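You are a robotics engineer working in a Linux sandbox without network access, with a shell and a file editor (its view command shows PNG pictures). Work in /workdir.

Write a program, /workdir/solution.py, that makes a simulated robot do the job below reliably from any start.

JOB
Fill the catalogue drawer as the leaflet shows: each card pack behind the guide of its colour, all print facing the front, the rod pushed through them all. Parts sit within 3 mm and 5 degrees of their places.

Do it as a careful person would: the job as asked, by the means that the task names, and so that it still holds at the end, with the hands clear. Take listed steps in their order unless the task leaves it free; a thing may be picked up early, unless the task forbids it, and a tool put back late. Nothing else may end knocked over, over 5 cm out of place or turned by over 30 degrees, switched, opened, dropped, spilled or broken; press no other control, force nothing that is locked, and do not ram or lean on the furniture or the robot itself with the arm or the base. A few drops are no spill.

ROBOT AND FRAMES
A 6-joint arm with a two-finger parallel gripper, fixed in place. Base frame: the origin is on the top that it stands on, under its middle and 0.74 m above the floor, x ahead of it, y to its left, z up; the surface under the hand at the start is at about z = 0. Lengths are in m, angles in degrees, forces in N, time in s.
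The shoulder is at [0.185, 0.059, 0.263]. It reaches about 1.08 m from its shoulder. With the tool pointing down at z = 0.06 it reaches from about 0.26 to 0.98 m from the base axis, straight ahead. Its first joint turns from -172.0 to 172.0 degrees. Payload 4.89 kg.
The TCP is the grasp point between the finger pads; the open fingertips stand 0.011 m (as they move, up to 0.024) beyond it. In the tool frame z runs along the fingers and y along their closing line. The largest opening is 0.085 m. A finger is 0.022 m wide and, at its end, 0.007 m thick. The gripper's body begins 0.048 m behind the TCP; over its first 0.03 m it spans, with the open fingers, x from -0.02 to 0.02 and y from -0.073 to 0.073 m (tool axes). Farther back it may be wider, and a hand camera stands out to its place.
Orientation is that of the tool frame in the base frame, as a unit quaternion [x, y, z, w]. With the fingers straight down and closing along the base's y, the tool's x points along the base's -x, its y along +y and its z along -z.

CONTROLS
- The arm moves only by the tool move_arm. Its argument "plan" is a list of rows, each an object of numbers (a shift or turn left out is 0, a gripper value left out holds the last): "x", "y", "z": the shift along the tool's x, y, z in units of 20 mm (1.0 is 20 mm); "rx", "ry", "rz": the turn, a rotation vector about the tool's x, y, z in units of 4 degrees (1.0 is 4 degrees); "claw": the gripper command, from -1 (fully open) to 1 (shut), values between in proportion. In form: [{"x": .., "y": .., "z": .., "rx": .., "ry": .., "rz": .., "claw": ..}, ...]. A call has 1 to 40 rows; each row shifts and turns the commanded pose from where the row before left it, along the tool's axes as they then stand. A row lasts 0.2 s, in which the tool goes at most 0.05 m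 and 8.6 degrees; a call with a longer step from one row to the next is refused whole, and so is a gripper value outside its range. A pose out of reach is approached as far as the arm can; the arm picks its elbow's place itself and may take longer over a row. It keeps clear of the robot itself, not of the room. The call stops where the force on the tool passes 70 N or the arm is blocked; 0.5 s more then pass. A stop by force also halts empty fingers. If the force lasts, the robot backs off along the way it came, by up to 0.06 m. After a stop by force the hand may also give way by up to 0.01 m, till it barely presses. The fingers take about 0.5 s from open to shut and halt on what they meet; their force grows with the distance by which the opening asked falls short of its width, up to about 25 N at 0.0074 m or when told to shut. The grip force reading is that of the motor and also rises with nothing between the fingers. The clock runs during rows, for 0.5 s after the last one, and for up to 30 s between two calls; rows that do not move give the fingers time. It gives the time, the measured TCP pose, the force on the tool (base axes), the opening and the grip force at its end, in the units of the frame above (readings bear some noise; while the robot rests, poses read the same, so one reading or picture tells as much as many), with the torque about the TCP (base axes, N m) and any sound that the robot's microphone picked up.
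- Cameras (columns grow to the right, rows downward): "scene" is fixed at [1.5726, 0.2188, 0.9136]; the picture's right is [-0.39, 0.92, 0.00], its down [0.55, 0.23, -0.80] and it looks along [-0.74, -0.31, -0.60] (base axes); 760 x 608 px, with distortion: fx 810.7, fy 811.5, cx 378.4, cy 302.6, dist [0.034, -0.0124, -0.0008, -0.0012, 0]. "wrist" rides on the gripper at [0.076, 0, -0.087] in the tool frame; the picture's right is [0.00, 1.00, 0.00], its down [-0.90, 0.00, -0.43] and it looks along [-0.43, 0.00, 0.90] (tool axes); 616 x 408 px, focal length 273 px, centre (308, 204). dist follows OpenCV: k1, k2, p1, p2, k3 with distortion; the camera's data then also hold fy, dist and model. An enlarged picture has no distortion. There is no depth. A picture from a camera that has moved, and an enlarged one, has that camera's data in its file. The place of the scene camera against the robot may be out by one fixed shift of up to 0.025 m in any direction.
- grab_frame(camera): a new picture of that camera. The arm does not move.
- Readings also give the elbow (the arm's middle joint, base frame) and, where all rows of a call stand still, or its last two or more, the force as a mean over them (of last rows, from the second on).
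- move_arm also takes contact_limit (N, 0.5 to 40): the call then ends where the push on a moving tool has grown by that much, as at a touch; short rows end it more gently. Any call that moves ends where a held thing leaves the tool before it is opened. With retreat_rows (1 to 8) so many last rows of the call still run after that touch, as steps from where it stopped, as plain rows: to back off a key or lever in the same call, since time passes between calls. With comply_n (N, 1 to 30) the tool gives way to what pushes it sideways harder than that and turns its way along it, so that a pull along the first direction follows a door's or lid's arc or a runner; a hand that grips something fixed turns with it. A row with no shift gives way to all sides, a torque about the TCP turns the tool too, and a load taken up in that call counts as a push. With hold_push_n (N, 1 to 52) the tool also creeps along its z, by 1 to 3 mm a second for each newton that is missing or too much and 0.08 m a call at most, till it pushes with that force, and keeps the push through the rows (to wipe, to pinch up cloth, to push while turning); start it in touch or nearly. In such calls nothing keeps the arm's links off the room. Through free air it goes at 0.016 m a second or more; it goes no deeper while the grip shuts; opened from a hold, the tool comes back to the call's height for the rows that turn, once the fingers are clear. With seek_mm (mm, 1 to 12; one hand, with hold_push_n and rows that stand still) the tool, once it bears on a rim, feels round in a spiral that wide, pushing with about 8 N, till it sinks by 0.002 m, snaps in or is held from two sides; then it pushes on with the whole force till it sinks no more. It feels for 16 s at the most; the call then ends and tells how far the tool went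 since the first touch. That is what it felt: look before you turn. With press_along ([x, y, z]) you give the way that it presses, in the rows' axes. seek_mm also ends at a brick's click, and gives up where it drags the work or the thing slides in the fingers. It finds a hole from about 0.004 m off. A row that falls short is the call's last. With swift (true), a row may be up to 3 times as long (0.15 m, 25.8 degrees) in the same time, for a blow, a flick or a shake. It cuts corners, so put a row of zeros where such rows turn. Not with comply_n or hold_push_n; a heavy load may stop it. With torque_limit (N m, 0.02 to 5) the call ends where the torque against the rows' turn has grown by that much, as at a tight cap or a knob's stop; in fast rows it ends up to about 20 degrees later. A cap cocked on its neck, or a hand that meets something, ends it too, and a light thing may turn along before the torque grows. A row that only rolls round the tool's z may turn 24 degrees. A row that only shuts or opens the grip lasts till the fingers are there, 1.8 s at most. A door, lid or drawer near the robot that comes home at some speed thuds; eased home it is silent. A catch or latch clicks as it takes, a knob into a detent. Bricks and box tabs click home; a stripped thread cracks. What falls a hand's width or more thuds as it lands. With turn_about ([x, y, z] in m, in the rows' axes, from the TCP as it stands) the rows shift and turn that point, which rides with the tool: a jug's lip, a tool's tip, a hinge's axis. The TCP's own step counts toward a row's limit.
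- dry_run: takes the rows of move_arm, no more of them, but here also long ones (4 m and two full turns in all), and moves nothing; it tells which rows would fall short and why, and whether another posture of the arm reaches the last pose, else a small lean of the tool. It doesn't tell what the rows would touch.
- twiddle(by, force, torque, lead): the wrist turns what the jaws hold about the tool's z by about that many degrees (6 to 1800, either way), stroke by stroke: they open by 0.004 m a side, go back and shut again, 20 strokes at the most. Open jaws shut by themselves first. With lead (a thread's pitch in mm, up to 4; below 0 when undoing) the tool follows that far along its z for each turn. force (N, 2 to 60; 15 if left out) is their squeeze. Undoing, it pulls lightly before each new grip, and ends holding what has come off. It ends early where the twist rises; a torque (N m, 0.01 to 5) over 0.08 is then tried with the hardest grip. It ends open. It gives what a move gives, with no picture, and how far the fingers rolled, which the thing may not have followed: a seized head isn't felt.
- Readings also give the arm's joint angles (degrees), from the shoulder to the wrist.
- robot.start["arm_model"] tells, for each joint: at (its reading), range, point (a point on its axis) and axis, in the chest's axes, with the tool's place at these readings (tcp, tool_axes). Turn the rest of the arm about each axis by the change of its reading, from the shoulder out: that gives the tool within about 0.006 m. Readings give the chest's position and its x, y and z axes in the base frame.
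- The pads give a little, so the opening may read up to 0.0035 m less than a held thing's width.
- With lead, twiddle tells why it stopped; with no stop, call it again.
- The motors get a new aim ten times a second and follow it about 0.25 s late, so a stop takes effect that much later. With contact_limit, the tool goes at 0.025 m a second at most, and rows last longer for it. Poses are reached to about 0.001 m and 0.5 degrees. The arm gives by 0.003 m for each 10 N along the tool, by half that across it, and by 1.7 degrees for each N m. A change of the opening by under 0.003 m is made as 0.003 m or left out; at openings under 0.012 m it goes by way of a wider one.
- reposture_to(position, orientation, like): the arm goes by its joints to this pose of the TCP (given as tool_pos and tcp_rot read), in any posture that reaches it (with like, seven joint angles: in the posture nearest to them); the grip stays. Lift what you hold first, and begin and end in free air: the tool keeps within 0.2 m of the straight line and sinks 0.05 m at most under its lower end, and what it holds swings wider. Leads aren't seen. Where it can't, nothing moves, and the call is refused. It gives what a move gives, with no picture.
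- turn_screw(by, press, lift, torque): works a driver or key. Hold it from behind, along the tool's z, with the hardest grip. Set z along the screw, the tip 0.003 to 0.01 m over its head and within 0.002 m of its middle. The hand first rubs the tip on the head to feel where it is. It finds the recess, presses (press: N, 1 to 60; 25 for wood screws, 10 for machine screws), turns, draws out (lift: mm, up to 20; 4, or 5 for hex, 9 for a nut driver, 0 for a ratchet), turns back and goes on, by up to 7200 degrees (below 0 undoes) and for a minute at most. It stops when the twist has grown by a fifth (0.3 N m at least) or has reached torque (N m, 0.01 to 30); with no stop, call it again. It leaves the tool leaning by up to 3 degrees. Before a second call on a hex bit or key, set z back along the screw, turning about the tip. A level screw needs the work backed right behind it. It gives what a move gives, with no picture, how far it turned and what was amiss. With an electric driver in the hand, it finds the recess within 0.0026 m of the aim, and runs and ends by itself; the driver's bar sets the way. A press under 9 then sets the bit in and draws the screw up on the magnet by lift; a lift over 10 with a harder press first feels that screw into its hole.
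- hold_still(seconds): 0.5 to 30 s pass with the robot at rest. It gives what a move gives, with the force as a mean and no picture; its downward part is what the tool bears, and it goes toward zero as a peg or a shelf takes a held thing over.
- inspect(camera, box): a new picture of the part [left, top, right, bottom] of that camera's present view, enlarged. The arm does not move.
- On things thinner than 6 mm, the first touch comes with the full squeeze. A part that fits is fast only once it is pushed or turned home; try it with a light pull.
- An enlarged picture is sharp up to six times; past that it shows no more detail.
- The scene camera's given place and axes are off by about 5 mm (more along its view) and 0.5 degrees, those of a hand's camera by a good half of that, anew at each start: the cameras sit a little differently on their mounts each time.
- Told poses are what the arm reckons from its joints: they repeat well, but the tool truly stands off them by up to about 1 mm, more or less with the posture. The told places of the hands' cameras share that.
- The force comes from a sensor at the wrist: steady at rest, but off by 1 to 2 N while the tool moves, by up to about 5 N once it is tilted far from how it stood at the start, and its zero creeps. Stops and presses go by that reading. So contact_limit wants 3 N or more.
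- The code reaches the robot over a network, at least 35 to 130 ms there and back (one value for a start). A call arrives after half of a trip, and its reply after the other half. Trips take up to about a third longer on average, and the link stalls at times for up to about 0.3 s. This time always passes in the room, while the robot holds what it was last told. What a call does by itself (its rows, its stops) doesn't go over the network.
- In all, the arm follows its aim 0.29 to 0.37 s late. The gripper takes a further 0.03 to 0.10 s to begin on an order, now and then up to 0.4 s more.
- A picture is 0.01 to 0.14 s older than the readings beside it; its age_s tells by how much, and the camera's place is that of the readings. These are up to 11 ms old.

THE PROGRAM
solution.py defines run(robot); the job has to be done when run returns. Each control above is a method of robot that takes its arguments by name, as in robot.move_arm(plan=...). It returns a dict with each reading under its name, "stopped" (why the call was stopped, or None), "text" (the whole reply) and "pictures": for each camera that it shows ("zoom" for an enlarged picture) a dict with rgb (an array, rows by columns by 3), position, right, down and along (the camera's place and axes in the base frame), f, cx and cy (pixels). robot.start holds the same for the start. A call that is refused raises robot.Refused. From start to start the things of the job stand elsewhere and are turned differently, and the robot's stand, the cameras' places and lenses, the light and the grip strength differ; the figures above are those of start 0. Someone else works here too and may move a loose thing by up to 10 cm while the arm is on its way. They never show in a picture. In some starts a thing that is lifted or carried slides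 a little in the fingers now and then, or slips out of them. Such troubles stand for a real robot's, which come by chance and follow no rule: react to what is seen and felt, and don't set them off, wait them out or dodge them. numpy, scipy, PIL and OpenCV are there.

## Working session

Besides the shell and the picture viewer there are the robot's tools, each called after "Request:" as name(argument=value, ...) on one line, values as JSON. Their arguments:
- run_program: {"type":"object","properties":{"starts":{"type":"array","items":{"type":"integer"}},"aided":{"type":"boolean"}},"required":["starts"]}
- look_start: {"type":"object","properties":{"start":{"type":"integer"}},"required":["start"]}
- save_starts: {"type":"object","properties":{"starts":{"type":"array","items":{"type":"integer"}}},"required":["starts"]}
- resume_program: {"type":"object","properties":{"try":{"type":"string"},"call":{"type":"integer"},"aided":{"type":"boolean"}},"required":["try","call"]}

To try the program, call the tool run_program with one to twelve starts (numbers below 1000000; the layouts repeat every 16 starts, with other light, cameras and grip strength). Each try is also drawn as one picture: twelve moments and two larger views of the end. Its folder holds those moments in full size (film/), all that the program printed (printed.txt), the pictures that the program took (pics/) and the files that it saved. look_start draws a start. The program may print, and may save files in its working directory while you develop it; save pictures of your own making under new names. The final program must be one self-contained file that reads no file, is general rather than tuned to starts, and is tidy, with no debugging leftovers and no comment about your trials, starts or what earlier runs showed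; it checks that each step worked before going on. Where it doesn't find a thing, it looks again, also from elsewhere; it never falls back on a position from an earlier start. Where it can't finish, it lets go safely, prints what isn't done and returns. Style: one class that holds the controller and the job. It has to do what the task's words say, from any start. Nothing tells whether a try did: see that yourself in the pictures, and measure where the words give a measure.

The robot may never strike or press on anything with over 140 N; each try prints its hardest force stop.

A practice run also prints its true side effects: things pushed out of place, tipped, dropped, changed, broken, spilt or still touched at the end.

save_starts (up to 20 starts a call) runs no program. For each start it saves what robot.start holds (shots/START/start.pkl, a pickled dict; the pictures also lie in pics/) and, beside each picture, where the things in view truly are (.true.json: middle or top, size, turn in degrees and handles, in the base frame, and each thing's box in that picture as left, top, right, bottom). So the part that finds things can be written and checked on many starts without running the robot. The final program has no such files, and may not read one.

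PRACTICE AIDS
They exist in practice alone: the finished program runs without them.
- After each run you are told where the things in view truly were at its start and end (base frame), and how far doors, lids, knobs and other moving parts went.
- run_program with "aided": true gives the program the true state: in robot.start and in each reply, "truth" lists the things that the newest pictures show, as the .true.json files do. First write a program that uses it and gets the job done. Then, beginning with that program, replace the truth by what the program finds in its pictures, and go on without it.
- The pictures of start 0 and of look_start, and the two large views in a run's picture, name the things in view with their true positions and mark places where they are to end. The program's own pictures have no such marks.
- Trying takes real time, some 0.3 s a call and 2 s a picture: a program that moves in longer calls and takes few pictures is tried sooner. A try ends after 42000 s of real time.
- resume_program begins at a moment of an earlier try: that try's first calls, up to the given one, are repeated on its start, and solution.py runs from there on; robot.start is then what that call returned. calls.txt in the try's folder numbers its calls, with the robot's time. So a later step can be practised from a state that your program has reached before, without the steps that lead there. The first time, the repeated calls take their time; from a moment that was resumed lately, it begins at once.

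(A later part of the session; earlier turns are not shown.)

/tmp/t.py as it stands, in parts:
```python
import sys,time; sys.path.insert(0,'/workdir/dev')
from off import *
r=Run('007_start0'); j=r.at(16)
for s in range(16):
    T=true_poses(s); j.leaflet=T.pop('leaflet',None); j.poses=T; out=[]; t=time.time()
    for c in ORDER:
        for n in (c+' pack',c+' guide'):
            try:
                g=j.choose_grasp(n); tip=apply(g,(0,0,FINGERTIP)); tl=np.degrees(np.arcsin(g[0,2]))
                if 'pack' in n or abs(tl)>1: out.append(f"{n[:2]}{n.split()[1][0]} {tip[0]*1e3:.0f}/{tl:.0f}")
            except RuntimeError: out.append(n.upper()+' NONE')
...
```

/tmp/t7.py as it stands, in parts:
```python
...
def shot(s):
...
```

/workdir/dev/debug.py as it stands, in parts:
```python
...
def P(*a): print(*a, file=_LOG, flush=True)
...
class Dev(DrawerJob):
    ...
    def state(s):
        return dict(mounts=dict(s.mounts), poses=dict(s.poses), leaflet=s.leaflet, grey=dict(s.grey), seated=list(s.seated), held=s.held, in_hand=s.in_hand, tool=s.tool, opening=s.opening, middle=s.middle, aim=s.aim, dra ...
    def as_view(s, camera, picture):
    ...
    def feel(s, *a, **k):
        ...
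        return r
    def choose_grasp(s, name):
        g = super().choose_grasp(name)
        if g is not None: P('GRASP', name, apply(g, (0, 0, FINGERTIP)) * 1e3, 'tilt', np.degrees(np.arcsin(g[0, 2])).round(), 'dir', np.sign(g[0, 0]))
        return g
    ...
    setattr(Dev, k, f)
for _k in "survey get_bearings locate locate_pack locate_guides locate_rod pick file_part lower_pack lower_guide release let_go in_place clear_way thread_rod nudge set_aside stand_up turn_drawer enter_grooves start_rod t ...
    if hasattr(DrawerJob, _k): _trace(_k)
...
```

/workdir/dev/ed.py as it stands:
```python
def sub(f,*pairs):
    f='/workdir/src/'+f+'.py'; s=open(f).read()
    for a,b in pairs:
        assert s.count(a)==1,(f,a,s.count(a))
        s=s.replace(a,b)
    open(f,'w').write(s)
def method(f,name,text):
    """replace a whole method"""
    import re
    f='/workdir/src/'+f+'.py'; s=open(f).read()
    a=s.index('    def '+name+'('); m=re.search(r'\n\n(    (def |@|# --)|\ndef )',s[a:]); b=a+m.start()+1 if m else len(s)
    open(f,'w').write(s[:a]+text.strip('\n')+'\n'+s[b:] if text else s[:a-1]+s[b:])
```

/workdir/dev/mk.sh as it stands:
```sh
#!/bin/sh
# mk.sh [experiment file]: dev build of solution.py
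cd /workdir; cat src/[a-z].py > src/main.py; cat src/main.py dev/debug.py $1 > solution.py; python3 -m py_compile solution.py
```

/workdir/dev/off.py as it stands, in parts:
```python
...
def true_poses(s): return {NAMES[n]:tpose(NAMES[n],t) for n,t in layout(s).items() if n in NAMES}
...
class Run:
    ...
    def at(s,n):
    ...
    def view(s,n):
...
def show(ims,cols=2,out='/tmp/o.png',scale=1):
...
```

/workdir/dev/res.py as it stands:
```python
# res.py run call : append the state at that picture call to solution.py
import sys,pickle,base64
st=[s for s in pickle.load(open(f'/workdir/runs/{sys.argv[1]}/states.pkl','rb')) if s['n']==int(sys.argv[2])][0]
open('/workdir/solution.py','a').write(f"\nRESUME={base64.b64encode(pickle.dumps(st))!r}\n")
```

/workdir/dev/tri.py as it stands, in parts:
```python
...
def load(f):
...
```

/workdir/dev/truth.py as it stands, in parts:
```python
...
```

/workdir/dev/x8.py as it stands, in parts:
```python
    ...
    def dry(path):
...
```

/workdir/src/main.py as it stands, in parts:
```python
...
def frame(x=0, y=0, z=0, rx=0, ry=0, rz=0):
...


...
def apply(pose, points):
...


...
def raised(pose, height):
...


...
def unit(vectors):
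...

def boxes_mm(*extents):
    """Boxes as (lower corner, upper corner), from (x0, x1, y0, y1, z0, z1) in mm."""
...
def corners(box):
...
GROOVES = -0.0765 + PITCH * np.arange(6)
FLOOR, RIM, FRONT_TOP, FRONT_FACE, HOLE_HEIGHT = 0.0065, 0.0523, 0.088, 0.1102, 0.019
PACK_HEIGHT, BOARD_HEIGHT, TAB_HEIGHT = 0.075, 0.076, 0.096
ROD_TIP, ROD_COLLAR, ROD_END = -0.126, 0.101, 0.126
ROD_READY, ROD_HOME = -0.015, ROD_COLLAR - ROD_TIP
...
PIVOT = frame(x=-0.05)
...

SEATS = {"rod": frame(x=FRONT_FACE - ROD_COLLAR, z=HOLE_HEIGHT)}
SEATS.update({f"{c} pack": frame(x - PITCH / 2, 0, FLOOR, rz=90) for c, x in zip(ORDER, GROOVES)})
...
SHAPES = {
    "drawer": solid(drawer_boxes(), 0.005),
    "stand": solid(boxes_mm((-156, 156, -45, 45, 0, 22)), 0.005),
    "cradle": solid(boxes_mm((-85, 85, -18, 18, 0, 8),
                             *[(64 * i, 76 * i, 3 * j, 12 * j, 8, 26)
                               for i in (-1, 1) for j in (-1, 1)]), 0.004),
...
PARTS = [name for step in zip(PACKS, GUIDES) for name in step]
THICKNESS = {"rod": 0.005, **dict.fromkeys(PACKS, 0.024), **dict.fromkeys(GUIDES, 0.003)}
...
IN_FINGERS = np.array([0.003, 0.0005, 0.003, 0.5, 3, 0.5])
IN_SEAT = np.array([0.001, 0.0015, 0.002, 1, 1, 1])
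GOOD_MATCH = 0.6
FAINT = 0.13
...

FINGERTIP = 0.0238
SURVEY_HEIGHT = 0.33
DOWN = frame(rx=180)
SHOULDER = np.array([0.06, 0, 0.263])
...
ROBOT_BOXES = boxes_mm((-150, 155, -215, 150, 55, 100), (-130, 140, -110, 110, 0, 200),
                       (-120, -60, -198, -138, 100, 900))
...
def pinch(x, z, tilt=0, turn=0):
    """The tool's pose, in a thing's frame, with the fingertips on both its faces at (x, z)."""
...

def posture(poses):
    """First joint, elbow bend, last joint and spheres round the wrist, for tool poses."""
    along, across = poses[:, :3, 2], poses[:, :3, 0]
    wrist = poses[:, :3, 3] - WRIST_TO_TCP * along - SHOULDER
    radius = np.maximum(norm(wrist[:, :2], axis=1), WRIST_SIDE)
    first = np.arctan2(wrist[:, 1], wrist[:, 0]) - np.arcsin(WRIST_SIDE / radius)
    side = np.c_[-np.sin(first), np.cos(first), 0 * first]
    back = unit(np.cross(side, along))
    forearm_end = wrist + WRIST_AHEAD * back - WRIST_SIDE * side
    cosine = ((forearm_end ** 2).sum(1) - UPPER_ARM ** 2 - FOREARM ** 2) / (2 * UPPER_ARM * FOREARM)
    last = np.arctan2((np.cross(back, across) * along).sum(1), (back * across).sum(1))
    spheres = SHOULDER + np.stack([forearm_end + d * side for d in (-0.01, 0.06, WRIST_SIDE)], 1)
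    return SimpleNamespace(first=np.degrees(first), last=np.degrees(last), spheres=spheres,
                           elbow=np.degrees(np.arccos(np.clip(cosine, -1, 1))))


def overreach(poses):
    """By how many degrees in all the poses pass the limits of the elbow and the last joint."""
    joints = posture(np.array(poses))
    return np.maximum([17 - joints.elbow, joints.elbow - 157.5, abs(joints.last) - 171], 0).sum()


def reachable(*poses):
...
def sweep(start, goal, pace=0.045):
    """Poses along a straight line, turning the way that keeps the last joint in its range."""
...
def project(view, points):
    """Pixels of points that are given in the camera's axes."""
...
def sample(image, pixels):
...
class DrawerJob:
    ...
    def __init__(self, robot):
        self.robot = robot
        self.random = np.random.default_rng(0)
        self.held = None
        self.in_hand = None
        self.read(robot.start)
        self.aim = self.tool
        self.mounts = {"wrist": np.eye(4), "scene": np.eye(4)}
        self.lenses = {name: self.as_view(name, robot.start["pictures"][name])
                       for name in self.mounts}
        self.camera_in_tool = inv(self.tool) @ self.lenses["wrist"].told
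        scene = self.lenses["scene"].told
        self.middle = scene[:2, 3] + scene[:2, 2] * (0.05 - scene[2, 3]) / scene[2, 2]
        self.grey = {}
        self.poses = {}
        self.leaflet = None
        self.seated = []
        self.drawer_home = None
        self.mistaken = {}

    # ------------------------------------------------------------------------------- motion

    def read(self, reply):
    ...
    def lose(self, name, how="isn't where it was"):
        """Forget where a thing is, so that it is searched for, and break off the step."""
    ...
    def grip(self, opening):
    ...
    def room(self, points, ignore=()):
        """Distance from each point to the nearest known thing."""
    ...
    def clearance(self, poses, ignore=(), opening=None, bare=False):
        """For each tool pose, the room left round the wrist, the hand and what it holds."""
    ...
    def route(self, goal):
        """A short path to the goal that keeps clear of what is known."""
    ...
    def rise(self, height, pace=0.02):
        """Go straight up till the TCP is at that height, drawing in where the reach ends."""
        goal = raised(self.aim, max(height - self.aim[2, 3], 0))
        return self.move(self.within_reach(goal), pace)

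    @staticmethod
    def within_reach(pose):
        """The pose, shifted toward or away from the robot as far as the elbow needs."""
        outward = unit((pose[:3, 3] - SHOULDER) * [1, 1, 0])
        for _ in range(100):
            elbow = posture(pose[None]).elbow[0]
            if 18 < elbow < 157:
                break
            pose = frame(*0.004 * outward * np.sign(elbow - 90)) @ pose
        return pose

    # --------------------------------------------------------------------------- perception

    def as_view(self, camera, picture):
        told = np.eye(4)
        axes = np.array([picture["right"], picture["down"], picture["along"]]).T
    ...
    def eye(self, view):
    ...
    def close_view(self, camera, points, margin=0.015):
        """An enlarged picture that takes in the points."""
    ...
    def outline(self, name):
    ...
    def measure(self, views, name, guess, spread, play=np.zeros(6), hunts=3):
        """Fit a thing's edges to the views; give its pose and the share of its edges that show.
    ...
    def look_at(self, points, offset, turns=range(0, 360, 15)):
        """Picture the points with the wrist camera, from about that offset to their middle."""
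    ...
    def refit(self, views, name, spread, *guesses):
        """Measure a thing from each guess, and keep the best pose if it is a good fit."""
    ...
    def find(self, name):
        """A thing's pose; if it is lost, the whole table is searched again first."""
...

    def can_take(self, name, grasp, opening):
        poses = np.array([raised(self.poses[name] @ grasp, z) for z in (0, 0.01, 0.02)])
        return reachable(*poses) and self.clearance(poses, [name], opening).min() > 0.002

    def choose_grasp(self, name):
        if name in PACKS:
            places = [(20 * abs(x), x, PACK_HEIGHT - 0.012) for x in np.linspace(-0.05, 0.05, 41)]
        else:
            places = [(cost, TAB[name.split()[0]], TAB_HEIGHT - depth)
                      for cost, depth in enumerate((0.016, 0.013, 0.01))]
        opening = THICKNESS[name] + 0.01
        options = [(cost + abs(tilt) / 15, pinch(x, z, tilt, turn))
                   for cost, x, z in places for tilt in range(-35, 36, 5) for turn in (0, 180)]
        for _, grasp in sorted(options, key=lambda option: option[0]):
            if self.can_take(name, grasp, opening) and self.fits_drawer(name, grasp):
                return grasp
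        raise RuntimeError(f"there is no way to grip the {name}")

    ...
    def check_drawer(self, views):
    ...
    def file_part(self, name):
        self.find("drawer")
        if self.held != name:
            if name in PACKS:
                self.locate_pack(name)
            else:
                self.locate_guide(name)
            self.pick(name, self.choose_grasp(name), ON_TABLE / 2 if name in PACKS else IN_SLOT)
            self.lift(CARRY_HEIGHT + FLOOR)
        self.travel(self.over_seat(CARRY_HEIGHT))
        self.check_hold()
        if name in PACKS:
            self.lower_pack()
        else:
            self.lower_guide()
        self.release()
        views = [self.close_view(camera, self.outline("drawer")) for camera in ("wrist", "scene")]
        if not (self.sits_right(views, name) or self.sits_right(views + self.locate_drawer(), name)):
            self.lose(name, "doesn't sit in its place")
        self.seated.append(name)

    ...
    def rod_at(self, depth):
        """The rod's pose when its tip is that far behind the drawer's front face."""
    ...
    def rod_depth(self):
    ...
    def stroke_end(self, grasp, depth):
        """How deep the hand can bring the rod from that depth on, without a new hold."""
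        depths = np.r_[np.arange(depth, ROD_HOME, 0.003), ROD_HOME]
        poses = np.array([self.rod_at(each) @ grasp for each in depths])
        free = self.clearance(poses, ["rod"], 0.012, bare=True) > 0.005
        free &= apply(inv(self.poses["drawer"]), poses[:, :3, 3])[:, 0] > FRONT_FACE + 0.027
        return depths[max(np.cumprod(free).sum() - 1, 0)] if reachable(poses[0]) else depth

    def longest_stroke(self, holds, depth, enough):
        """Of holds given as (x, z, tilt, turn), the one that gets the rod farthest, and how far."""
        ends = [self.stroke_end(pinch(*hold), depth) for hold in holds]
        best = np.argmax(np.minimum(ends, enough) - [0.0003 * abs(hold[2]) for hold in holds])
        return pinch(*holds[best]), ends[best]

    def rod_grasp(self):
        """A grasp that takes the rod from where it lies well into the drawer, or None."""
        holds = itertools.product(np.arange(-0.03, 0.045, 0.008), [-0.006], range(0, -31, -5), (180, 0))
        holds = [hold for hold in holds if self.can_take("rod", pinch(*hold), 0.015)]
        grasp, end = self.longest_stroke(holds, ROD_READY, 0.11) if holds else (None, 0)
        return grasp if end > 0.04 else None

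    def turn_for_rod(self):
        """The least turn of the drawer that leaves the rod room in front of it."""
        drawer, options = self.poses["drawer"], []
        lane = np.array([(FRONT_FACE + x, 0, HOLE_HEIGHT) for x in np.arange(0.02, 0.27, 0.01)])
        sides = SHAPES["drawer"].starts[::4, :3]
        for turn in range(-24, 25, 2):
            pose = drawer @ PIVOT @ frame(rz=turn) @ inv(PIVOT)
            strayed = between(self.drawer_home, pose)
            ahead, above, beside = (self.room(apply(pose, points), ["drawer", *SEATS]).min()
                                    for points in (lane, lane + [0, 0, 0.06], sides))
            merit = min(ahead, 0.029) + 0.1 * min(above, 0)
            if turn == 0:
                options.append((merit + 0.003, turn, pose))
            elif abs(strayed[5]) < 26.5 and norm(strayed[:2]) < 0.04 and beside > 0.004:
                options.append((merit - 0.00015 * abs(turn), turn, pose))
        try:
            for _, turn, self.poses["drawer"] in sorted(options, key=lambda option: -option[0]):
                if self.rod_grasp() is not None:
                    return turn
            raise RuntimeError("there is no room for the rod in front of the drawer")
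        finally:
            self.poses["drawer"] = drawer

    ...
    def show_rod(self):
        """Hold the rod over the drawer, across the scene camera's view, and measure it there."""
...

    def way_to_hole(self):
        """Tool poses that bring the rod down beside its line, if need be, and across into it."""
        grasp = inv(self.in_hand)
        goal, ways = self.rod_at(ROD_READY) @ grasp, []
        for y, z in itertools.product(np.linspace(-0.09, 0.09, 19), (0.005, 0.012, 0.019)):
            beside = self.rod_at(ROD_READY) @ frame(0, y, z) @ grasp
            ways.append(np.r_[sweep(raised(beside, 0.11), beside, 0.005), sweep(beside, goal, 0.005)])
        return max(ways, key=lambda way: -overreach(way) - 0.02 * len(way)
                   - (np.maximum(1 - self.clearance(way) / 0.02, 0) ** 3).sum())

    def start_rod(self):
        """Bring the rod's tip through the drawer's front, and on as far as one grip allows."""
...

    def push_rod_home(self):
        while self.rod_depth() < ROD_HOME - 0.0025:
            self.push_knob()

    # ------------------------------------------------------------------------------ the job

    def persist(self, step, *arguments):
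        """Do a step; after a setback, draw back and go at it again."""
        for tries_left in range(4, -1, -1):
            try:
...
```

Request:
run_program(starts=[35,43])

```text
start 35: the program ran to its end; ended at 5 s after 36 calls; force stops 0; side effects: none; picture: runs/025_start35/film.png
truly, at the start (base frame, m): catalogue drawer middle [0.436, -0.288, 0.044], turned -171.0 degrees; green card pack middle [0.669, -0.295, 0.038], turned -179.0 degrees; green guide board middle [0.018, -0.324, 0.053], turned -176.0 degrees; pink card pack middle [0.787, -0.119, 0.038], turned 147.0 degrees; pink guide board middle [0.176, -0.283, 0.053], turned -176.0 degrees; yellow card pack middle [0.636, -0.382, 0.038], turned 125.0 degrees; yellow guide board middle [0.18, -0.343, 0.053], turned -176.0 degrees; blue card pack middle [0.777, -0.443, 0.038], turned 156.0 degrees; blue guide board middle [0.016, -0.294, 0.053], turned -176.0 degrees; white card pack middle [0.51, -0.072, 0.038], turned -144.0 degrees; white guide board middle [0.02, -0.353, 0.053], turned -176.0 degrees; orange card pack middle [0.817, -0.34, 0.038], turned 149.0 degrees; orange guide board middle [0.178, -0.313, 0.053], turned -176.0 degrees; brass drawer rod middle [0.26, -0.132, 0.022], turned -164.0 degrees; slotted stand middle [0.098, -0.318, 0.011], turned -176.0 degrees; leaflet middle [0.461, -0.561, 0.133], turned -178.0 degrees
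truly, at the end (base frame, m): catalogue drawer middle [0.436, -0.288, 0.044], turned -171.0 degrees; green card pack middle [0.669, -0.295, 0.038], turned -179.0 degrees; green guide board middle [0.018, -0.324, 0.053], turned -176.0 degrees; pink card pack middle [0.787, -0.119, 0.038], turned 147.0 degrees; pink guide board middle [0.176, -0.283, 0.053], turned -176.0 degrees; yellow card pack middle [0.636, -0.382, 0.038], turned 125.0 degrees; yellow guide board middle [0.18, -0.343, 0.053], turned -176.0 degrees; blue card pack middle [0.777, -0.443, 0.038], turned 156.0 degrees; blue guide board middle [0.016, -0.294, 0.053], turned -176.0 degrees; white card pack middle [0.51, -0.072, 0.038], turned -144.0 degrees; white guide board middle [0.02, -0.353, 0.053], turned -176.0 degrees; orange card pack middle [0.817, -0.34, 0.038], turned 149.0 degrees; orange guide board middle [0.178, -0.313, 0.053], turned -176.0 degrees; brass drawer rod middle [0.26, -0.132, 0.022], turned -164.0 degrees; slotted stand middle [0.098, -0.318, 0.011], turned -176.0 degrees; rod cradle middle [0.241, -0.136, 0.013], turned -164.0 degrees

start 43: the program ran to its end; ended at 5 s after 36 calls; force stops 0; side effects: none; picture: runs/025_start43/film.png
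truly, at the start (base frame, m): catalogue drawer middle [0.436, -0.365, 0.044], turned -179.0 degrees; green card pack middle [0.661, -0.366, 0.038], turned 175.0 degrees; green guide board middle [0.031, -0.438, 0.053], turned -177.0 degrees; pink card pack middle [0.811, -0.204, 0.038], turned -154.0 degrees; pink guide board middle [0.189, -0.399, 0.053], turned -177.0 degrees; yellow card pack middle [0.641, -0.413, 0.038], turned -180.0 degrees; yellow guide board middle [0.193, -0.459, 0.053], turned -177.0 degrees; blue card pack middle [0.831, -0.478, 0.038], turned 165.0 degrees; blue guide board middle [0.03, -0.408, 0.053], turned -177.0 degrees; white card pack middle [0.553, -0.175, 0.038], turned 82.0 degrees; white guide board middle [0.033, -0.468, 0.053], turned -177.0 degrees; orange card pack middle [0.849, -0.335, 0.038], turned 32.0 degrees; orange guide board middle [0.191, -0.429, 0.053], turned -177.0 degrees; brass drawer rod middle [0.269, -0.227, 0.022], turned 173.0 degrees; rod cradle middle [0.249, -0.224, 0.013], turned 173.0 degrees; leaflet middle [0.535, -0.58, 0.133], turned -178.0 degrees
truly, at the end (base frame, m): catalogue drawer middle [0.436, -0.365, 0.044], turned -179.0 degrees; green card pack middle [0.661, -0.366, 0.038], turned 175.0 degrees; green guide board middle [0.031, -0.438, 0.053], turned -177.0 degrees; pink card pack middle [0.811, -0.204, 0.038], turned -154.0 degrees; pink guide board middle [0.189, -0.399, 0.053], turned -177.0 degrees; yellow card pack middle [0.641, -0.413, 0.038], turned -180.0 degrees; yellow guide board middle [0.193, -0.459, 0.053], turned -177.0 degrees; blue card pack middle [0.831, -0.478, 0.038], turned 165.0 degrees; blue guide board middle [0.03, -0.408, 0.053], turned -177.0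 degrees; white card pack middle [0.553, -0.175, 0.038], turned 82.0 degrees; white guide board middle [0.033, -0.468, 0.053], turned -177.0 degrees; orange card pack middle [0.849, -0.335, 0.038], turned 32.0 degrees; orange guide board middle [0.191, -0.429, 0.053], turned -177.0 degrees; brass drawer rod middle [0.269, -0.227, 0.022], turned 173.0 degrees; rod cradle middle [0.249, -0.224, 0.013], turned 173.0 degrees; slotted stand middle [0.111, -0.433, 0.011], turned -177.0 degrees
```

```bash
cd /workdir && tail -n5 runs/025*/log.txt; python3 - <<'E'
import sys; sys.path.insert(0,'/tmp')
from t7 import *
ims=[]
for s in (0,3,5,7,8,11):
    v,T=shot(s); im=v.raw.copy()
    for b in ROBOT_BOXES:
        c=project(v,apply(inv(j.eye(v)),corners(b)))
        for a in range(8):
            for k in (1,2,4):
                if not a&k: cv2.line(im,tuple(np.int32(c[a])),tuple(np.int32(c[a+k])),(0,255,255),1)
    ims.append(im[:330,380:])
show(ims,3)
E
```

```text
==> runs/025_start35/log.txt <==
0.06 ['192..-104', '160..-104', '96..-104', '56..-104', '40..-104', '24..-104', '-32..-104']
0.11 ['160..-104', '72..-104', '96..-104', '64..-104', '-8..-104', '24..-104', '-0..-104']
0.16 ['-48..-104', '72..-104', '88..-104', '72..-104', '-8..-104', '-24..-104', '8..-104']
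0.23 ['-48..-104', '72..-104', '88..-104', '72..-104', '-0..-104', '-32..-104', '-16..-104']
0.33 ['-48..-104', '80..-104', '80..-104', '80..-104', '16..-104', '-32..-104', '-56..-104']

==> runs/025_start43/log.txt <==
0.06 ['192..-104', '160..-104', '96..-104', '56..-104', '40..-104', '24..-104', '-32..-104']
0.11 ['160..-104', '72..-104', '96..-104', '64..-104', '-8..-104', '16..-104', '-0..-104']
0.16 ['-48..-104', '72..-104', '88..-104', '72..-104', '-8..-104', '-24..-104', '8..-104']
0.23 ['-48..-104', '72..-104', '88..-104', '72..-104', '-0..-104', '-32..-104', '-24..-104']
0.33 ['-48..-104', '80..-104', '80..-104', '80..-104', '16..-104', '-32..-104', '-56..-104']
```

View /tmp/o.png

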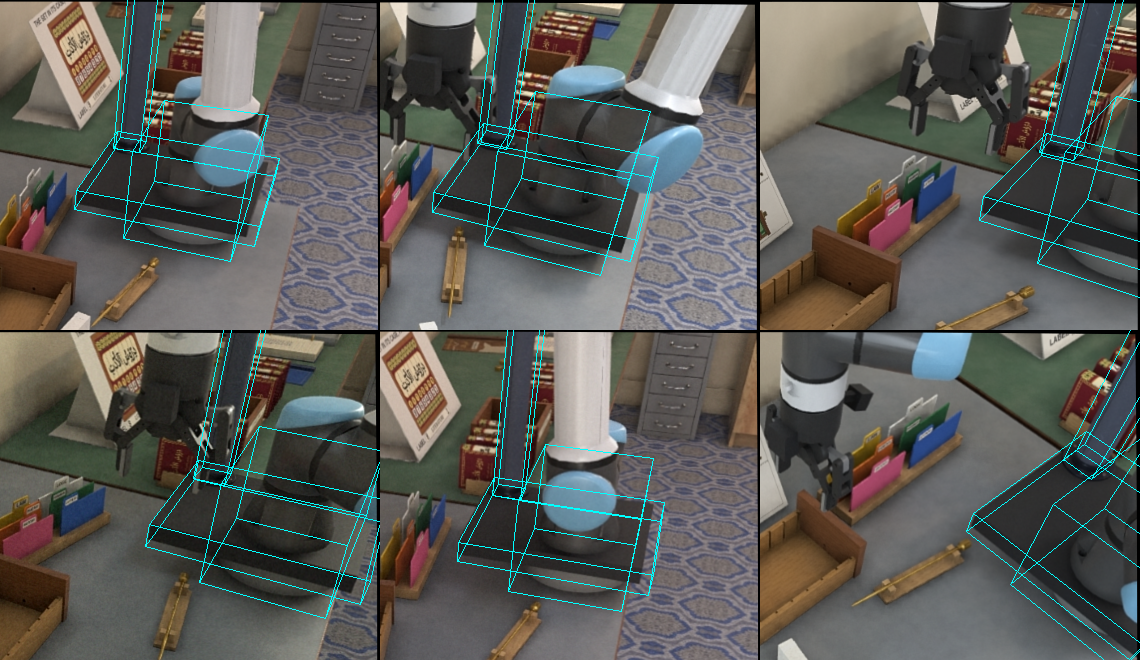

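```bash
cd /workdir && python3 - <<'E'
import sys; sys.path.insert(0,'dev')
from ed import *
sub('a',('''    """By how many degrees in all the poses pass the limits of the elbow and the last joint."""
    joints = posture(np.array(poses))
    return np.maximum([17 - joints.elbow, joints.elbow - 157.5, abs(joints.last) - 171], 0).sum()
''','''    """By how many degrees in all the poses pass the joints' limits."""
    joints = posture(np.array(poses))
    return np.maximum([-106.5 - joints.first, 17 - joints.elbow, joints.elbow - 157.5,
                       abs(joints.last) - 171], 0).sum()
'''))
method('a','within_reach','''
    def within_reach(pose):
        """The pose, shifted over the table as far as the first joint and the elbow need."""
        x, y, _ = 0.004 * unit((pose[:3, 3] - SHOULDER) * [1, 1, 0])
        for _ in range(100):
            joints = posture(pose[None])
            if not 18 < joints.elbow[0] < 157:
                pose = frame(*np.sign(joints.elbow - 90) * [x, y]) @ pose
            elif joints.first[0] < -106.4:
                pose = frame(-y, x) @ pose
            else:
                break
        return pose
''')
E
python3 /tmp/t.py; python3 - <<'E'
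import sys; sys.path.insert(0,'/workdir/dev')
from off import *
for s in (35,):
    for path,bad in pickle.load(open(f'/workdir/runs/025_start{s}/dry.pkl','rb')):
        p=path[bad[0]]
        if reachable(p): print(p[:3,3],posture(p[None]).first)
import re
r=Run('024_start32'); ims=[]; L=open(r.d+'/log.txt').read()
for name in ('pink guide','blue guide','pink pack','yellow pack'):
    n=int(re.findall(rf'measure {name} pics \[(\d+), \d+\].*\nHOLD',L)[0]); j=r.at(n+2); v=r.view(n)
    pose,m=j.measure([v,r.view(n+1)],name,j.poses[name],IN_FINGERS)
    pts=np.array([[(x,SHAPES[name].bounds[1,1],z) for x in np.arange(-.015,.015,1e-4)] for z in np.arange(.027,-.003,-1e-4)])
    im=sample(v.raw,project(v,apply(inv(j.eye(v))@pose,pts))); im[20::50,::4]=0; im[::4,::50]=0; ims.append(im)
j=r.at(397); v=r.view(397)
show(ims,4)
E
```

```text
0 ['orp 0/0', 'whp 0/0', 'blp 42/0', 'yep 0/0', 'pip 0/0', 'grp -38/0'] 0.5
1 ['orp 0/0', 'whp 0/0', 'blp -38/0', 'yep 0/0', 'pip 0/0', 'grp -38/0'] 0.6
2 ['orp 0/0', 'whp 0/0', 'whg 0/10', 'blp 38/0', 'yep 0/0', 'pip 0/0', 'grp -38/0'] 0.5
3 ['orp 0/0', 'whp 0/0', 'whg 0/20', 'blp -38/0', 'blg -42/15', 'yep 0/0', 'pip 0/0', 'grp -38/0', 'grg -42/10'] 0.7
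4 ['orp 0/0', 'whp 0/0', 'blp -38/0', 'yep 0/0', 'pip 0/0', 'grp -38/0'] 0.6
5 ['orp 0/0', 'whp 0/0', 'blp 42/-5', 'yep 0/0', 'pip 0/0', 'grp -38/0'] 0.6
6 ['orp 0/0', 'whp 0/0', 'whg 0/15', 'blp 38/0', 'blg -42/5', 'yep 0/0', 'pip 0/0', 'grp -38/0', 'grg -42/5'] 0.6
7 ['orp 0/0', 'whp 0/0', 'whg 0/5', 'blp 38/0', 'yep 0/0', 'pip 0/0', 'grp -38/0'] 0.6
8 ['orp 0/0', 'whp 0/0', 'whg 0/25', 'blp 38/0', 'blg -42/20', 'yep 0/0', 'pip 0/0', 'grp -38/0', 'grg -42/15'] 0.6
9 ['orp 0/0', 'whp 0/0', 'blp 42/-20', 'yep 0/0', 'pip 0/0', 'grp -38/0'] 0.6
10 ['orp 0/0', 'whp 0/0', 'whg 0/5', 'blp 38/0', 'blg -42/10', 'yep 0/0', 'pip 0/0', 'grp -38/0', 'grg -42/5'] 0.5
11 ['orp 0/0', 'whp 0/0', 'whg 0/10', 'blp 38/0', 'blg -42/5', 'yep 0/0', 'pip 0/0', 'grp -38/0'] 0.6
12 ['orp 0/0', 'whp 0/0', 'whg 0/5', 'blp 45/0', 'yep 0/0', 'pip 0/0', 'grp -38/0'] 0.5
13 ['orp 0/0', 'whp 0/0', 'blp 38/0', 'yep 0/0', 'pip 0/0', 'grp -38/0'] 0.5
14 ['orp 0/0', 'whp 0/0', 'whg 0/15', 'blp 50/0', 'blg -42/10', 'yep 0/0', 'pip 0/0', 'grp -38/0', 'grg -42/5'] 0.5
15 ['orp 0/0', 'whp 0/0', 'blp -38/0', 'yep 0/0', 'pip 0/0', 'grp -38/0'] 0.5
[ 0.16 -0.29  0.06] [-96.73]
[ 0.1  -0.35  0.06] [-106.39]
[ 0.1  -0.35  0.11] [-106.39]
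```

View /tmp/o.png

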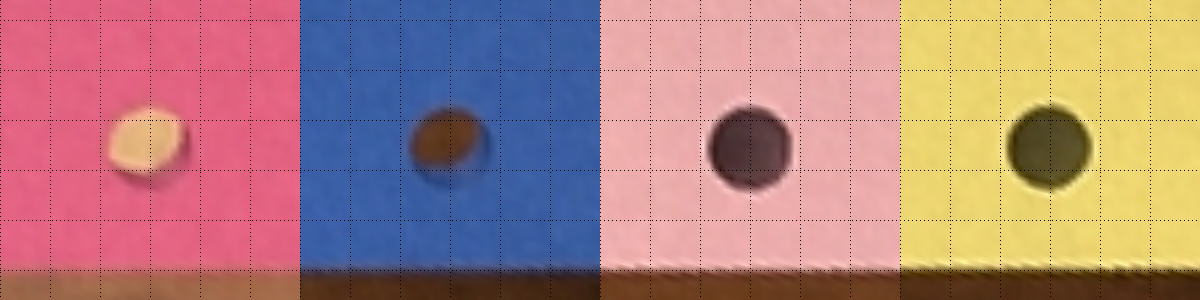

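```bash
cd /workdir && python3 - <<'E'
import sys; sys.path.insert(0,'dev')
from ed import *
sub('a',('-106.5 - joints.first','-105.7 - joints.first'),('< -106.4','< -105.5'),
('0.1102, 0.019\n','0.1102, 0.0187\nHOLE_PLAY = 0.0015\n'),
('ROD_TIP, ROD_COLLAR, ROD_END = -0.126, 0.101, 0.126','ROD_TIP, ROD_COLLAR, ROD_KNOB, KNOB_WIDTH = -0.126, 0.1002, 0.119, 0.017'),
('z=HOLE_HEIGHT)}','z=HOLE_HEIGHT - HOLE_PLAY)}'),
("        self.mistaken = {}\n","        self.mistaken = {}\n        self.threaded = 0.0\n"))
method('c','pick','''
    def hover(self, name, grasp):
        self.grip(width_at(name, grasp) + FINGER_ROOM)
        self.travel(self.within_reach(raised(self.poses[name] @ grasp, 0.04)))

    def close_on(self, name, grasp):
        goal, width = self.poses[name] @ grasp, width_at(name, grasp)
        if not self.feel([(raised(goal, 0.02), 0.01), (goal, 0.005)]):
            self.lose(name, "is in the fingers' way")
        self.grip(0)
        if not max(width - 0.004, 0.0015) < self.opening < width + 0.002:
            self.grip(self.opening + 0.01)
            self.lose(name, "isn't between the fingers")
        self.held, self.in_hand = name, inv(grasp)

    def pick(self, name, grasp, spread):
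        """Look once more from just above the thing, then close the fingers on it."""
        self.hover(name, grasp)
        if not self.refit([self.close_view("wrist", self.outline(name))], name, spread,
                          self.poses[name]):
            self.lose(name)
        self.close_on(name, grasp)
''')
method('c','can_take','''
    def can_take(self, name, grasp):
        poses = np.array([raised(self.poses[name] @ grasp, z) for z in (0, 0.01, 0.02)])
        opening = width_at(name, grasp) + FINGER_ROOM
        return reachable(*poses) and self.clearance(poses, [name], opening).min() > 0.002
''')
sub('c',('        opening = THICKNESS[name] + 0.01\n        options','        options'),('self.can_take(name, grasp, opening)','self.can_take(name, grasp)'))
sub('a',('def posture(poses):','''def width_at(name, grasp):
    """How wide a thing is where the fingers hold it."""
    on_knob = name == "rod" and apply(grasp, (0, 0, FINGERTIP))[0] > ROD_COLLAR
    return KNOB_WIDTH if on_knob else THICKNESS[name]


def posture(poses):'''),('FINGERTIP = 0.0238\n','FINGERTIP, FINGER_ROOM = 0.0238, 0.009\n'))
sub('d',('pinch(*hold), 0.015)]','pinch(*hold))]'),
('["rod"], 0.012, bare=True) > 0.005','["rod"], width_at("rod", grasp) + 0.005, bare=True) > 0.004'),
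('''            raise
        self.release()
''','''            raise
        self.threaded = self.rod_depth()
        self.release()
'''))
method('d','push_knob','''
    def resting_rod(self):
        """The threaded rod's pose: its knob hangs down as far as the holes or the table let it."""
        depth = self.threaded
        sag = min(2 * HOLE_PLAY / (depth - 0.008), 0.0086 / (0.24 - depth)) if depth < 0.175 else 0
        hole = frame(FRONT_FACE, 0, HOLE_HEIGHT - HOLE_PLAY, ry=np.degrees(sag))
        return self.poses["drawer"] @ hole @ frame(x=-depth - ROD_TIP)

    def gauge_rod(self):
        """Measure how deep the rod is in."""
        self.find("drawer")
        guess = self.poses["rod"] = self.resting_rod()
        outside = apply(guess, corners(boxes_mm((1000 * (ROD_TIP + self.threaded), 130, -20, 20, 0, 9))[0]))
        views = [self.look_at(outside, 0.05 * guess[:3, 0] + [0, 0, 0.24])]
        self.check_drawer([self.close_view("scene", self.outline("drawer"))])
        if not self.refit(views, "rod", IN_HOLE, self.resting_rod()):
            self.lose("rod")
        self.threaded = self.rod_depth()
        self.poses["rod"] = self.resting_rod()

    def advance_rod(self):
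        """Take a new hold, lift the rod level so that it doesn't drag the packs, and push it on."""
        places = [*np.arange(ROD_COLLAR - 0.018, ROD_TIP + self.threaded + 0.035, -0.012), ROD_KNOB]
        holds = [hold for hold in itertools.product(places, [-0.004], range(0, -31, -10), (180, 0))
                 if self.can_take("rod", pinch(*hold))]
        if not holds:
            raise RuntimeError("there is no room to take hold of the rod")
        grasp, end = self.longest_stroke(holds, self.threaded, ROD_HOME)
        self.hover("rod", grasp)
        self.close_on("rod", grasp)
        legs = [(self.threaded, 0.002), (max(self.threaded, end - 0.005), 0.003),
                (end + 0.003 * (end == ROD_HOME), 0.0007)]
        try:
            self.feel([(self.rod_at(depth) @ frame(z=-0.001) @ grasp, pace) for depth, pace in legs], 5)
        finally:
            self.poses["rod"] = self.tool @ inv(grasp)
            self.threaded = min(self.rod_depth(), ROD_HOME)
        self.release()
''')
method('d','push_rod_home','''
    def push_rod_home(self):
        for _ in range(6):
            self.gauge_rod()
            if self.threaded > ROD_HOME - 0.0015:
                return
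            self.advance_rod()
        raise RuntimeError("the rod doesn't go all the way in")
''')
sub('a',('GOOD_MATCH = 0.6','IN_HOLE = np.array([0.004, 0.001, 0.0005, 0, 0.3, 0.7])\nGOOD_MATCH = 0.6'))
s=open('dev/debug.py').read()
s=s.replace('push_knob','gauge_rod advance_rod').replace("drawer_home=s.drawer_home)","drawer_home=s.drawer_home, threaded=getattr(s, 'threaded', 0))")
s=s.replace("    def choose_grasp(s","    def close_on(s, name, g):\n        P('CLOSE', name, apply(g, (0, 0, FINGERTIP)) * 1e3, 'along', g[:3, 2], 'dir', np.sign(g[0, 0])); return super().close_on(name, g)\n    def choose_grasp(s")
open('dev/debug.py','w').write(s)
E
cat > /tmp/t3.py <<'E'
import sys,time; sys.path.insert(0,'/workdir/dev')
from off import *
r=Run('014_start25'); j=r.at(20)
for s in range(16):
    T=true_poses(s); j.leaflet=T.pop('leaflet',None); j.poses=T; t=time.time(); j.held=None; j.seated=PARTS
    seat=lambda: T.update({n:T['drawer']@SEATS[n] for n in PARTS})
    seat(); j.drawer_home=T['drawer']; gaps=[]; seq=[]
    def go(goal):
        j.aim=j.tool=goal
        if j.held: T[j.held]=goal@j.in_hand
        return True
    def travel(goal):
        path=j.route(goal); pp=np.concatenate([sweep(a,b,.003) for a,b in zip([j.aim,*path],path)]); gaps.append(round(j.clearance(pp).min()*1e3)); go(goal)
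    D=lambda g:(round(apply(g,(0,0,FINGERTIP))[0]*1e3),round(np.degrees(np.arcsin(g[0,2]))),int(np.sign(g[0,0])))
    def close_on(n,g): j.held=n; j.in_hand=inv(g); j.opening=width_at(n,g); go(T[n]@g); seq.append(D(g))
    def release(): j.held=None; seq.append(round(j.threaded*1e3)); go(j.within_reach(raised(j.aim,.16)))
    j.travel=travel; j.check_hold=lambda:0; j.close_on=close_on; j.release=release; j.feel=lambda legs,l=4:go(legs[-1][0]); j.grip=lambda o:setattr(j,'opening',o)
    try:
        turn=j.turn_for_rod(); T['drawer']=T['drawer']@PIVOT@frame(rz=turn)@inv(PIVOT); seat(); g=j.rod_grasp()
        close_on('rod',g)
        hs=np.arange(0.012,0.05,0.002); h=hs[j.clearance(np.array([raised(j.aim,z) for z in hs])).argmax()]; j.aim=raised(j.aim,h)
        j.show_rod(); w=j.way_to_hole(); travel(w[0]); gaps.append(("way",round(j.clearance(w).min()*1e3)))
        j.threaded=j.stroke_end(g,ROD_READY); go(j.rod_at(j.threaded)@g); release()
        while j.threaded<ROD_HOME-.001 and len(seq)<10:
            T['rod']=j.resting_rod(); j.advance_rod()
        print(s,turn,seq,gaps,round(time.time()-t,1))
    except RuntimeError as e: print(s,e,seq,gaps)
E
python3 /tmp/t3.py
```

```text
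0 0 [(2, 5, -1), 78, (58, 0, -1), 156, (119, 0, -1), 216, (119, 0, -1), 216, (119, 0, -1), 216] [26, 31, ('way', 6), 34, 32, 13, 13] 4.1
1 -6 [(10, 5, -1), 87, (119, 0, -1), 216, (119, 0, -1), 216, (119, 0, -1), 216, (119, 0, -1), 216] [22, 31, ('way', 10), 32, 13, 13, 13] 3.3
2 -18 [(42, 20, 1), 72, (119, 20, 1), 147, (82, 0, -1), 180, (119, 0, -1), 216, (119, 0, -1), 216] [22, 29, ('way', 1), 29, 35, 32, 13] 2.9
3 16 [(34, 25, 1), 57, (119, 0, -1), 216, (119, 0, -1), 216, (119, 0, -1), 216, (119, 0, -1), 216] [5, 27, ('way', 15), 32, 13, 13, 13] 4.7
4 -6 [(2, 5, -1), 78, (82, 0, -1), 180, (119, 0, -1), 216, (119, 0, -1), 216, (119, 0, -1), 216] [19, 31, ('way', 7), 35, 32, 13, 13] 2.9
5 -10 [(18, 0, -1), 117, (119, 0, -1), 216, (119, 0, -1), 216, (119, 0, -1), 216, (119, 0, -1), 216] [32, 32, ('way', 10), 32, 13, 13, 13] 3.7
6 0 [(42, 20, 1), 72, (46, 0, -1), 144, (119, 0, -1), 216, (119, 0, -1), 216, (119, 0, -1), 216] [19, 29, ('way', 3), 35, 32, 13, 13] 3.1
7 -4 [(42, 20, 1), 72, (119, 0, -1), 216, (119, 0, -1), 216, (119, 0, -1), 216, (119, 0, -1), 216] [11, 26, ('way', 15), 32, 13, 13, 13] 2.9
8 2 [(10, 5, -1), 87, (119, 0, -1), 216, (119, 0, -1), 216, (119, 0, -1), 216, (119, 0, -1), 216] [18, 30, ('way', 15), 32, 13, 13, 13] 3.3
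9 -14 [(26, 5, -1), 102, (119, 0, -1), 216, (119, 0, -1), 216, (119, 0, -1), 216, (119, 0, -1), 216] [18, 28, ('way', 15), 32, 13, 13, 13] 3.5
10 0 [(2, 5, -1), 78, (82, 0, -1), 180, (119, 0, -1), 216, (119, 0, -1), 216, (119, 0, -1), 216] [21, 30, ('way', 12), 35, 32, 13, 13] 3.2
11 -6 [(18, 0, -1), 114, (119, 0, -1), 216, (119, 0, -1), 216, (119, 0, -1), 216, (119, 0, -1), 216] [5, 30, ('way', 15), 32, 13, 13, 13] 6.2
12 18 [(34, 20, 1), 63, (119, 0, -1), 216, (119, 0, -1), 216, (119, 0, -1), 216, (119, 0, -1), 216] [11, 28, ('way', 15), 32, 13, 13, 13] 2.8
13 -12 [(34, 5, -1), 111, (119, 0, -1), 216, (119, 0, -1), 216, (119, 0, -1), 216, (119, 0, -1), 216] [21, 31, ('way', 10), 32, 13, 13, 13] 3.6
14 -4 [(18, 0, -1), 117, (119, 0, -1), 216, (119, 0, -1), 216, (119, 0, -1), 216, (119, 0, -1), 216] [21, 32, ('way', 9), 32, 13, 13, 13] 3.3
15 -20 [(42, 15, 1), 78, (70, 0, -1), 168, (119, 0, -1), 216, (119, 0, -1), 216, (119, 0, -1), 216] [29, 30, ('way', 11), 35, 32, 13, 13] 3.0
```

```bash
cd /workdir && python3 - <<'E'
import sys; sys.path.insert(0,'dev')
from ed import *
sub('a',('0.1002, 0.119,','0.1002, 0.124,'))
method('d','way_to_hole','''
    def way_to_hole(self):
        """Tool poses that bring the rod down, with its knob swung aside if need be, and in line."""
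        grasp, ready, ways = inv(self.in_hand), self.rod_at(ROD_READY), []
        for swing in range(-24, 25, 2):
            beside = ready @ frame(ROD_TIP, 0, 0.005, rz=swing) @ frame(-ROD_TIP) @ grasp
            ways.append(np.r_[sweep(raised(beside, 0.11), beside, 0.005),
                              sweep(beside, ready @ grasp, 0.005)])
        return min(ways, key=lambda way: overreach(way) + 0.02 * len(way)
                   + (np.maximum(1 - self.clearance(way) / 0.02, 0) ** 3).sum())
''')
sub('d',('''            ahead, above, beside = (self.room(apply(pose, points), ["drawer", *SEATS]).min()
                                    for points in (lane, lane + [0, 0, 0.06], sides))
            merit = min(ahead, 0.029) + 0.1 * min(above, 0)
''','''            ahead, beside = (self.room(apply(pose, points), ["drawer", *SEATS]).min()
                             for points in (lane, sides))
'''),('(merit + 0.003','(min(ahead, 0.029) + 0.003'),('(merit - 0.00015','(min(ahead, 0.029) - 0.00015'),
('[0.0003 * abs(hold[2])','[0.0002 * abs(hold[2])'))
E
python3 /tmp/t3.py; grep -n "> start_rod" runs/024*/log.txt | uniq -w16
```

```text
0 0 [(2, 5, -1), 78, (58, 0, -1), 156, (124, 0, -1), 222, (124, 0, -1), 222, (124, 0, -1), 222] [26, 27, ('way', 4), 34, 32, 12, 12] 4.0
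1 -6 [(10, 5, -1), 87, (124, 10, -1), 183, (124, 0, -1), 222, (124, 0, -1), 222, (124, 0, -1), 222] [22, 26, ('way', 7), 30, 32, 12, 12] 3.0
2 -18 [(42, 20, 1), 72, (124, 20, 1), 153, (124, 10, -1), 183, (124, 0, -1), 222, (124, 0, -1), 222] [22, 22, ('way', 6), 27, 30, 32, 12] 2.7
3 16 [(34, 25, 1), 57, (124, 0, -1), 222, (124, 0, -1), 222, (124, 0, -1), 222, (124, 0, -1), 222] [5, 24, ('way', 7), 32, 12, 12, 12] 4.9
4 -6 [(2, 5, -1), 78, (124, 10, -1), 183, (124, 0, -1), 222, (124, 0, -1), 222, (124, 0, -1), 222] [19, 27, ('way', 4), 30, 32, 12, 12] 2.6
5 -10 [(18, 0, -1), 117, (124, 0, -1), 222, (124, 0, -1), 222, (124, 0, -1), 222, (124, 0, -1), 222] [32, 27, ('way', 7), 32, 12, 12, 12] 3.2
6 0 [(42, 20, 1), 72, (124, 20, 1), 153, (124, 0, -1), 222, (124, 0, -1), 222, (124, 0, -1), 222] [19, 26, ('way', 7), 29, 32, 12, 12] 2.6
7 -4 [(42, 20, 1), 72, (124, 0, -1), 222, (124, 0, -1), 222, (124, 0, -1), 222, (124, 0, -1), 222] [11, 26, ('way', 7), 32, 12, 12, 12] 2.6
8 2 [(10, 5, -1), 87, (124, 0, -1), 222, (124, 0, -1), 222, (124, 0, -1), 222, (124, 0, -1), 222] [18, 26, ('way', 7), 32, 12, 12, 12] 3.0
9 -14 [(26, 5, -1), 102, (124, 0, -1), 222, (124, 0, -1), 222, (124, 0, -1), 222, (124, 0, -1), 222] [18, 26, ('way', 7), 32, 12, 12, 12] 3.2
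10 0 [(2, 5, -1), 78, (124, 10, -1), 183, (124, 0, -1), 222, (124, 0, -1), 222, (124, 0, -1), 222] [21, 27, ('way', 7), 30, 32, 12, 12] 2.9
11 -6 [(18, 0, -1), 114, (124, 0, -1), 222, (124, 0, -1), 222, (124, 0, -1), 222, (124, 0, -1), 222] [5, 26, ('way', 7), 32, 12, 12, 12] 5.9
12 18 [(34, 20, 1), 63, (124, 0, -1), 222, (124, 0, -1), 222, (124, 0, -1), 222, (124, 0, -1), 222] [11, 25, ('way', 7), 32, 12, 12, 12] 2.5
13 -12 [(34, 5, -1), 111, (124, 0, -1), 222, (124, 0, -1), 222, (124, 0, -1), 222, (124, 0, -1), 222] [21, 26, ('way', 7), 32, 12, 12, 12] 3.1
14 -4 [(18, 0, -1), 117, (124, 0, -1), 222, (124, 0, -1), 222, (124, 0, -1), 222, (124, 0, -1), 222] [21, 26, ('way', 7), 32, 12, 12, 12] 2.8
15 -20 [(42, 15, 1), 78, (70, 0, -1), 168, (124, 0, -1), 222, (124, 0, -1), 222, (124, 0, -1), 222] [29, 27, ('way', 7), 35, 32, 12, 12] 2.6
runs/024_start32/log.txt:574:> start_rod [] (after call 329)
runs/024_start34/log.txt:560:> start_rod [] (after call 321)
runs/024_start35/log.txt:580:> start_rod [] (after call 332)
runs/024_start38/log.txt:541:> start_rod [] (after call 310)
runs/024_start40/log.txt:542:> start_rod [] (after call 311)
runs/024_start42/log.txt:569:> start_rod [] (after call 322)
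runs/024_start43/log.txt:543:> start_rod [] (after call 311)
```

```bash
cd /workdir && python3 - <<'E'
import sys; sys.path.insert(0,'dev')
from ed import *
sub('d',('''        best = np.argmax(np.minimum(ends, enough) - [0.0002 * abs(hold[2]) for hold in holds])
''','''        best = np.argmax([(end if end < enough else enough + 0.01) - 0.0003 * abs(hold[2])
                          for hold, end in zip(holds, ends)])
'''))
E
python3 /tmp/t3.py; cat > dev/x9.py <<'E'
def experiment(job):
    job.seated=list(PARTS)
    job.persist(job.start_rod); job.persist(job.push_rod_home); job.persist(job.check_all); print(set(SEATS)-set(job.seated))
E
dev/mk.sh dev/x9.py; python3 dev/res.py 024_start32 329
```

```text
0 0 [(2, 5, -1), 78, (58, 0, -1), 156, (124, 0, -1), 222, (124, 0, -1), 222, (124, 0, -1), 222] [26, 27, ('way', 4), 34, 32, 12, 12] 3.8
1 -6 [(10, 5, -1), 87, (82, 0, -1), 180, (124, 0, -1), 222, (124, 0, -1), 222, (124, 0, -1), 222] [22, 26, ('way', 7), 35, 32, 12, 12] 2.9
2 -18 [(42, 20, 1), 72, (124, 20, 1), 153, (82, 0, -1), 180, (124, 0, -1), 222, (124, 0, -1), 222] [22, 22, ('way', 6), 27, 35, 32, 12] 2.6
3 16 [(34, 25, 1), 57, (124, 0, -1), 222, (124, 0, -1), 222, (124, 0, -1), 222, (124, 0, -1), 222] [5, 24, ('way', 7), 32, 12, 12, 12] 4.7
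4 -6 [(2, 5, -1), 78, (82, 0, -1), 180, (124, 0, -1), 222, (124, 0, -1), 222, (124, 0, -1), 222] [19, 27, ('way', 4), 35, 32, 12, 12] 2.7
5 -10 [(18, 0, -1), 117, (124, 0, -1), 222, (124, 0, -1), 222, (124, 0, -1), 222, (124, 0, -1), 222] [32, 27, ('way', 7), 32, 12, 12, 12] 3.3
6 0 [(42, 20, 1), 72, (124, 20, 1), 153, (124, 0, -1), 222, (124, 0, -1), 222, (124, 0, -1), 222] [19, 26, ('way', 7), 29, 32, 12, 12] 3.0
7 -4 [(42, 20, 1), 72, (124, 0, -1), 222, (124, 0, -1), 222, (124, 0, -1), 222, (124, 0, -1), 222] [11, 26, ('way', 7), 32, 12, 12, 12] 2.9
8 2 [(10, 5, -1), 87, (124, 0, -1), 222, (124, 0, -1), 222, (124, 0, -1), 222, (124, 0, -1), 222] [18, 26, ('way', 7), 32, 12, 12, 12] 3.2
9 -14 [(26, 5, -1), 102, (124, 0, -1), 222, (124, 0, -1), 222, (124, 0, -1), 222, (124, 0, -1), 222] [18, 26, ('way', 7), 32, 12, 12, 12] 3.4
10 0 [(2, 5, -1), 78, (82, 0, -1), 180, (124, 0, -1), 222, (124, 0, -1), 222, (124, 0, -1), 222] [21, 27, ('way', 7), 35, 32, 12, 12] 3.2
11 -6 [(18, 0, -1), 114, (124, 0, -1), 222, (124, 0, -1), 222, (124, 0, -1), 222, (124, 0, -1), 222] [5, 26, ('way', 7), 32, 12, 12, 12] 6.1
12 18 [(34, 20, 1), 63, (124, 0, -1), 222, (124, 0, -1), 222, (124, 0, -1), 222, (124, 0, -1), 222] [11, 25, ('way', 7), 32, 12, 12, 12] 2.6
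13 -12 [(34, 5, -1), 111, (124, 0, -1), 222, (124, 0, -1), 222, (124, 0, -1), 222, (124, 0, -1), 222] [21, 26, ('way', 7), 32, 12, 12, 12] 3.2
14 -4 [(18, 0, -1), 117, (124, 0, -1), 222, (124, 0, -1), 222, (124, 0, -1), 222, (124, 0, -1), 222] [21, 26, ('way', 7), 32, 12, 12, 12] 3.0
15 -20 [(42, 15, 1), 78, (70, 0, -1), 168, (124, 0, -1), 222, (124, 0, -1), 222, (124, 0, -1), 222] [29, 27, ('way', 7), 35, 32, 12, 12] 3.0
```

Request:
resume_program(try="024_start32", call=329, aided=true)

```text
start 32: the program ran to its end; ended at 1034 s after 281 calls; force stops 0; side effects: none; picture: runs/026_start32/film.png
truly, at the start (base frame, m): catalogue drawer middle [0.495, -0.215, 0.044], turned 180.0 degrees; green card pack middle [0.719, -0.214, 0.038], turned -180.0 degrees; green guide board middle [0.118, -0.299, 0.053], turned -178.0 degrees; pink card pack middle [0.86, -0.043, 0.038], turned 143.0 degrees; pink guide board middle [0.277, -0.263, 0.053], turned -178.0 degrees; yellow card pack middle [0.746, -0.355, 0.038], turned 166.0 degrees; yellow guide board middle [0.279, -0.323, 0.053], turned -178.0 degrees; blue card pack middle [0.921, -0.413, 0.038], turned 158.0 degrees; blue guide board middle [0.117, -0.269, 0.053], turned -178.0 degrees; white card pack middle [0.573, -0.096, 0.038], turned -11.0 degrees; white guide board middle [0.119, -0.329, 0.053], turned -178.0 degrees; orange card pack middle [0.922, -0.194, 0.038], turned 146.0 degrees; orange guide board middle [0.278, -0.293, 0.053], turned -178.0 degrees; brass drawer rod middle [0.352, -0.052, 0.022], turned 167.0 degrees; rod cradle middle [0.332, -0.047, 0.013], turned 167.0 degrees
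truly, at the end (base frame, m): catalogue drawer middle [0.495, -0.216, 0.044], turned -180.0 degrees; green card pack middle [0.423, -0.215, 0.044], turned -90.0 degrees; green guide board middle [0.408, -0.216, 0.054], turned -90.0 degrees; pink card pack middle [0.456, -0.215, 0.044], turned -89.0 degrees; pink guide board middle [0.44, -0.216, 0.054], turned -90.0 degrees; yellow card pack middle [0.489, -0.216, 0.044], turned -90.0 degrees; yellow guide board middle [0.473, -0.215, 0.054], turned -90.0 degrees; blue card pack middle [0.522, -0.216, 0.044], turned -90.0 degrees; blue guide board middle [0.506, -0.216, 0.054], turned -90.0 degrees; white card pack middle [0.556, -0.215, 0.044], turned -90.0 degrees; white guide board middle [0.539, -0.216, 0.054], turned -90.0 degrees; orange card pack middle [0.589, -0.215, 0.044], turned -90.0 degrees; orange guide board middle [0.572, -0.216, 0.054], turned -90.0 degrees; brass drawer rod middle [0.485, -0.215, 0.017], turned -179.0 degrees; rod cradle middle [0.332, -0.049, 0.013], turned 167.0 degrees; slotted stand middle [0.198, -0.296, 0.011], turned -178.0 degrees
Trying again: the rod isn't where it was.
Trying again: the rod isn't where it was.
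Trying again: the rod doesn't go all the way in.
Trying again: the rod doesn't go all the way in.
e RuntimeError("the rod doesn't go all the way in")
RuntimeError: the rod doesn't go all the way in
```

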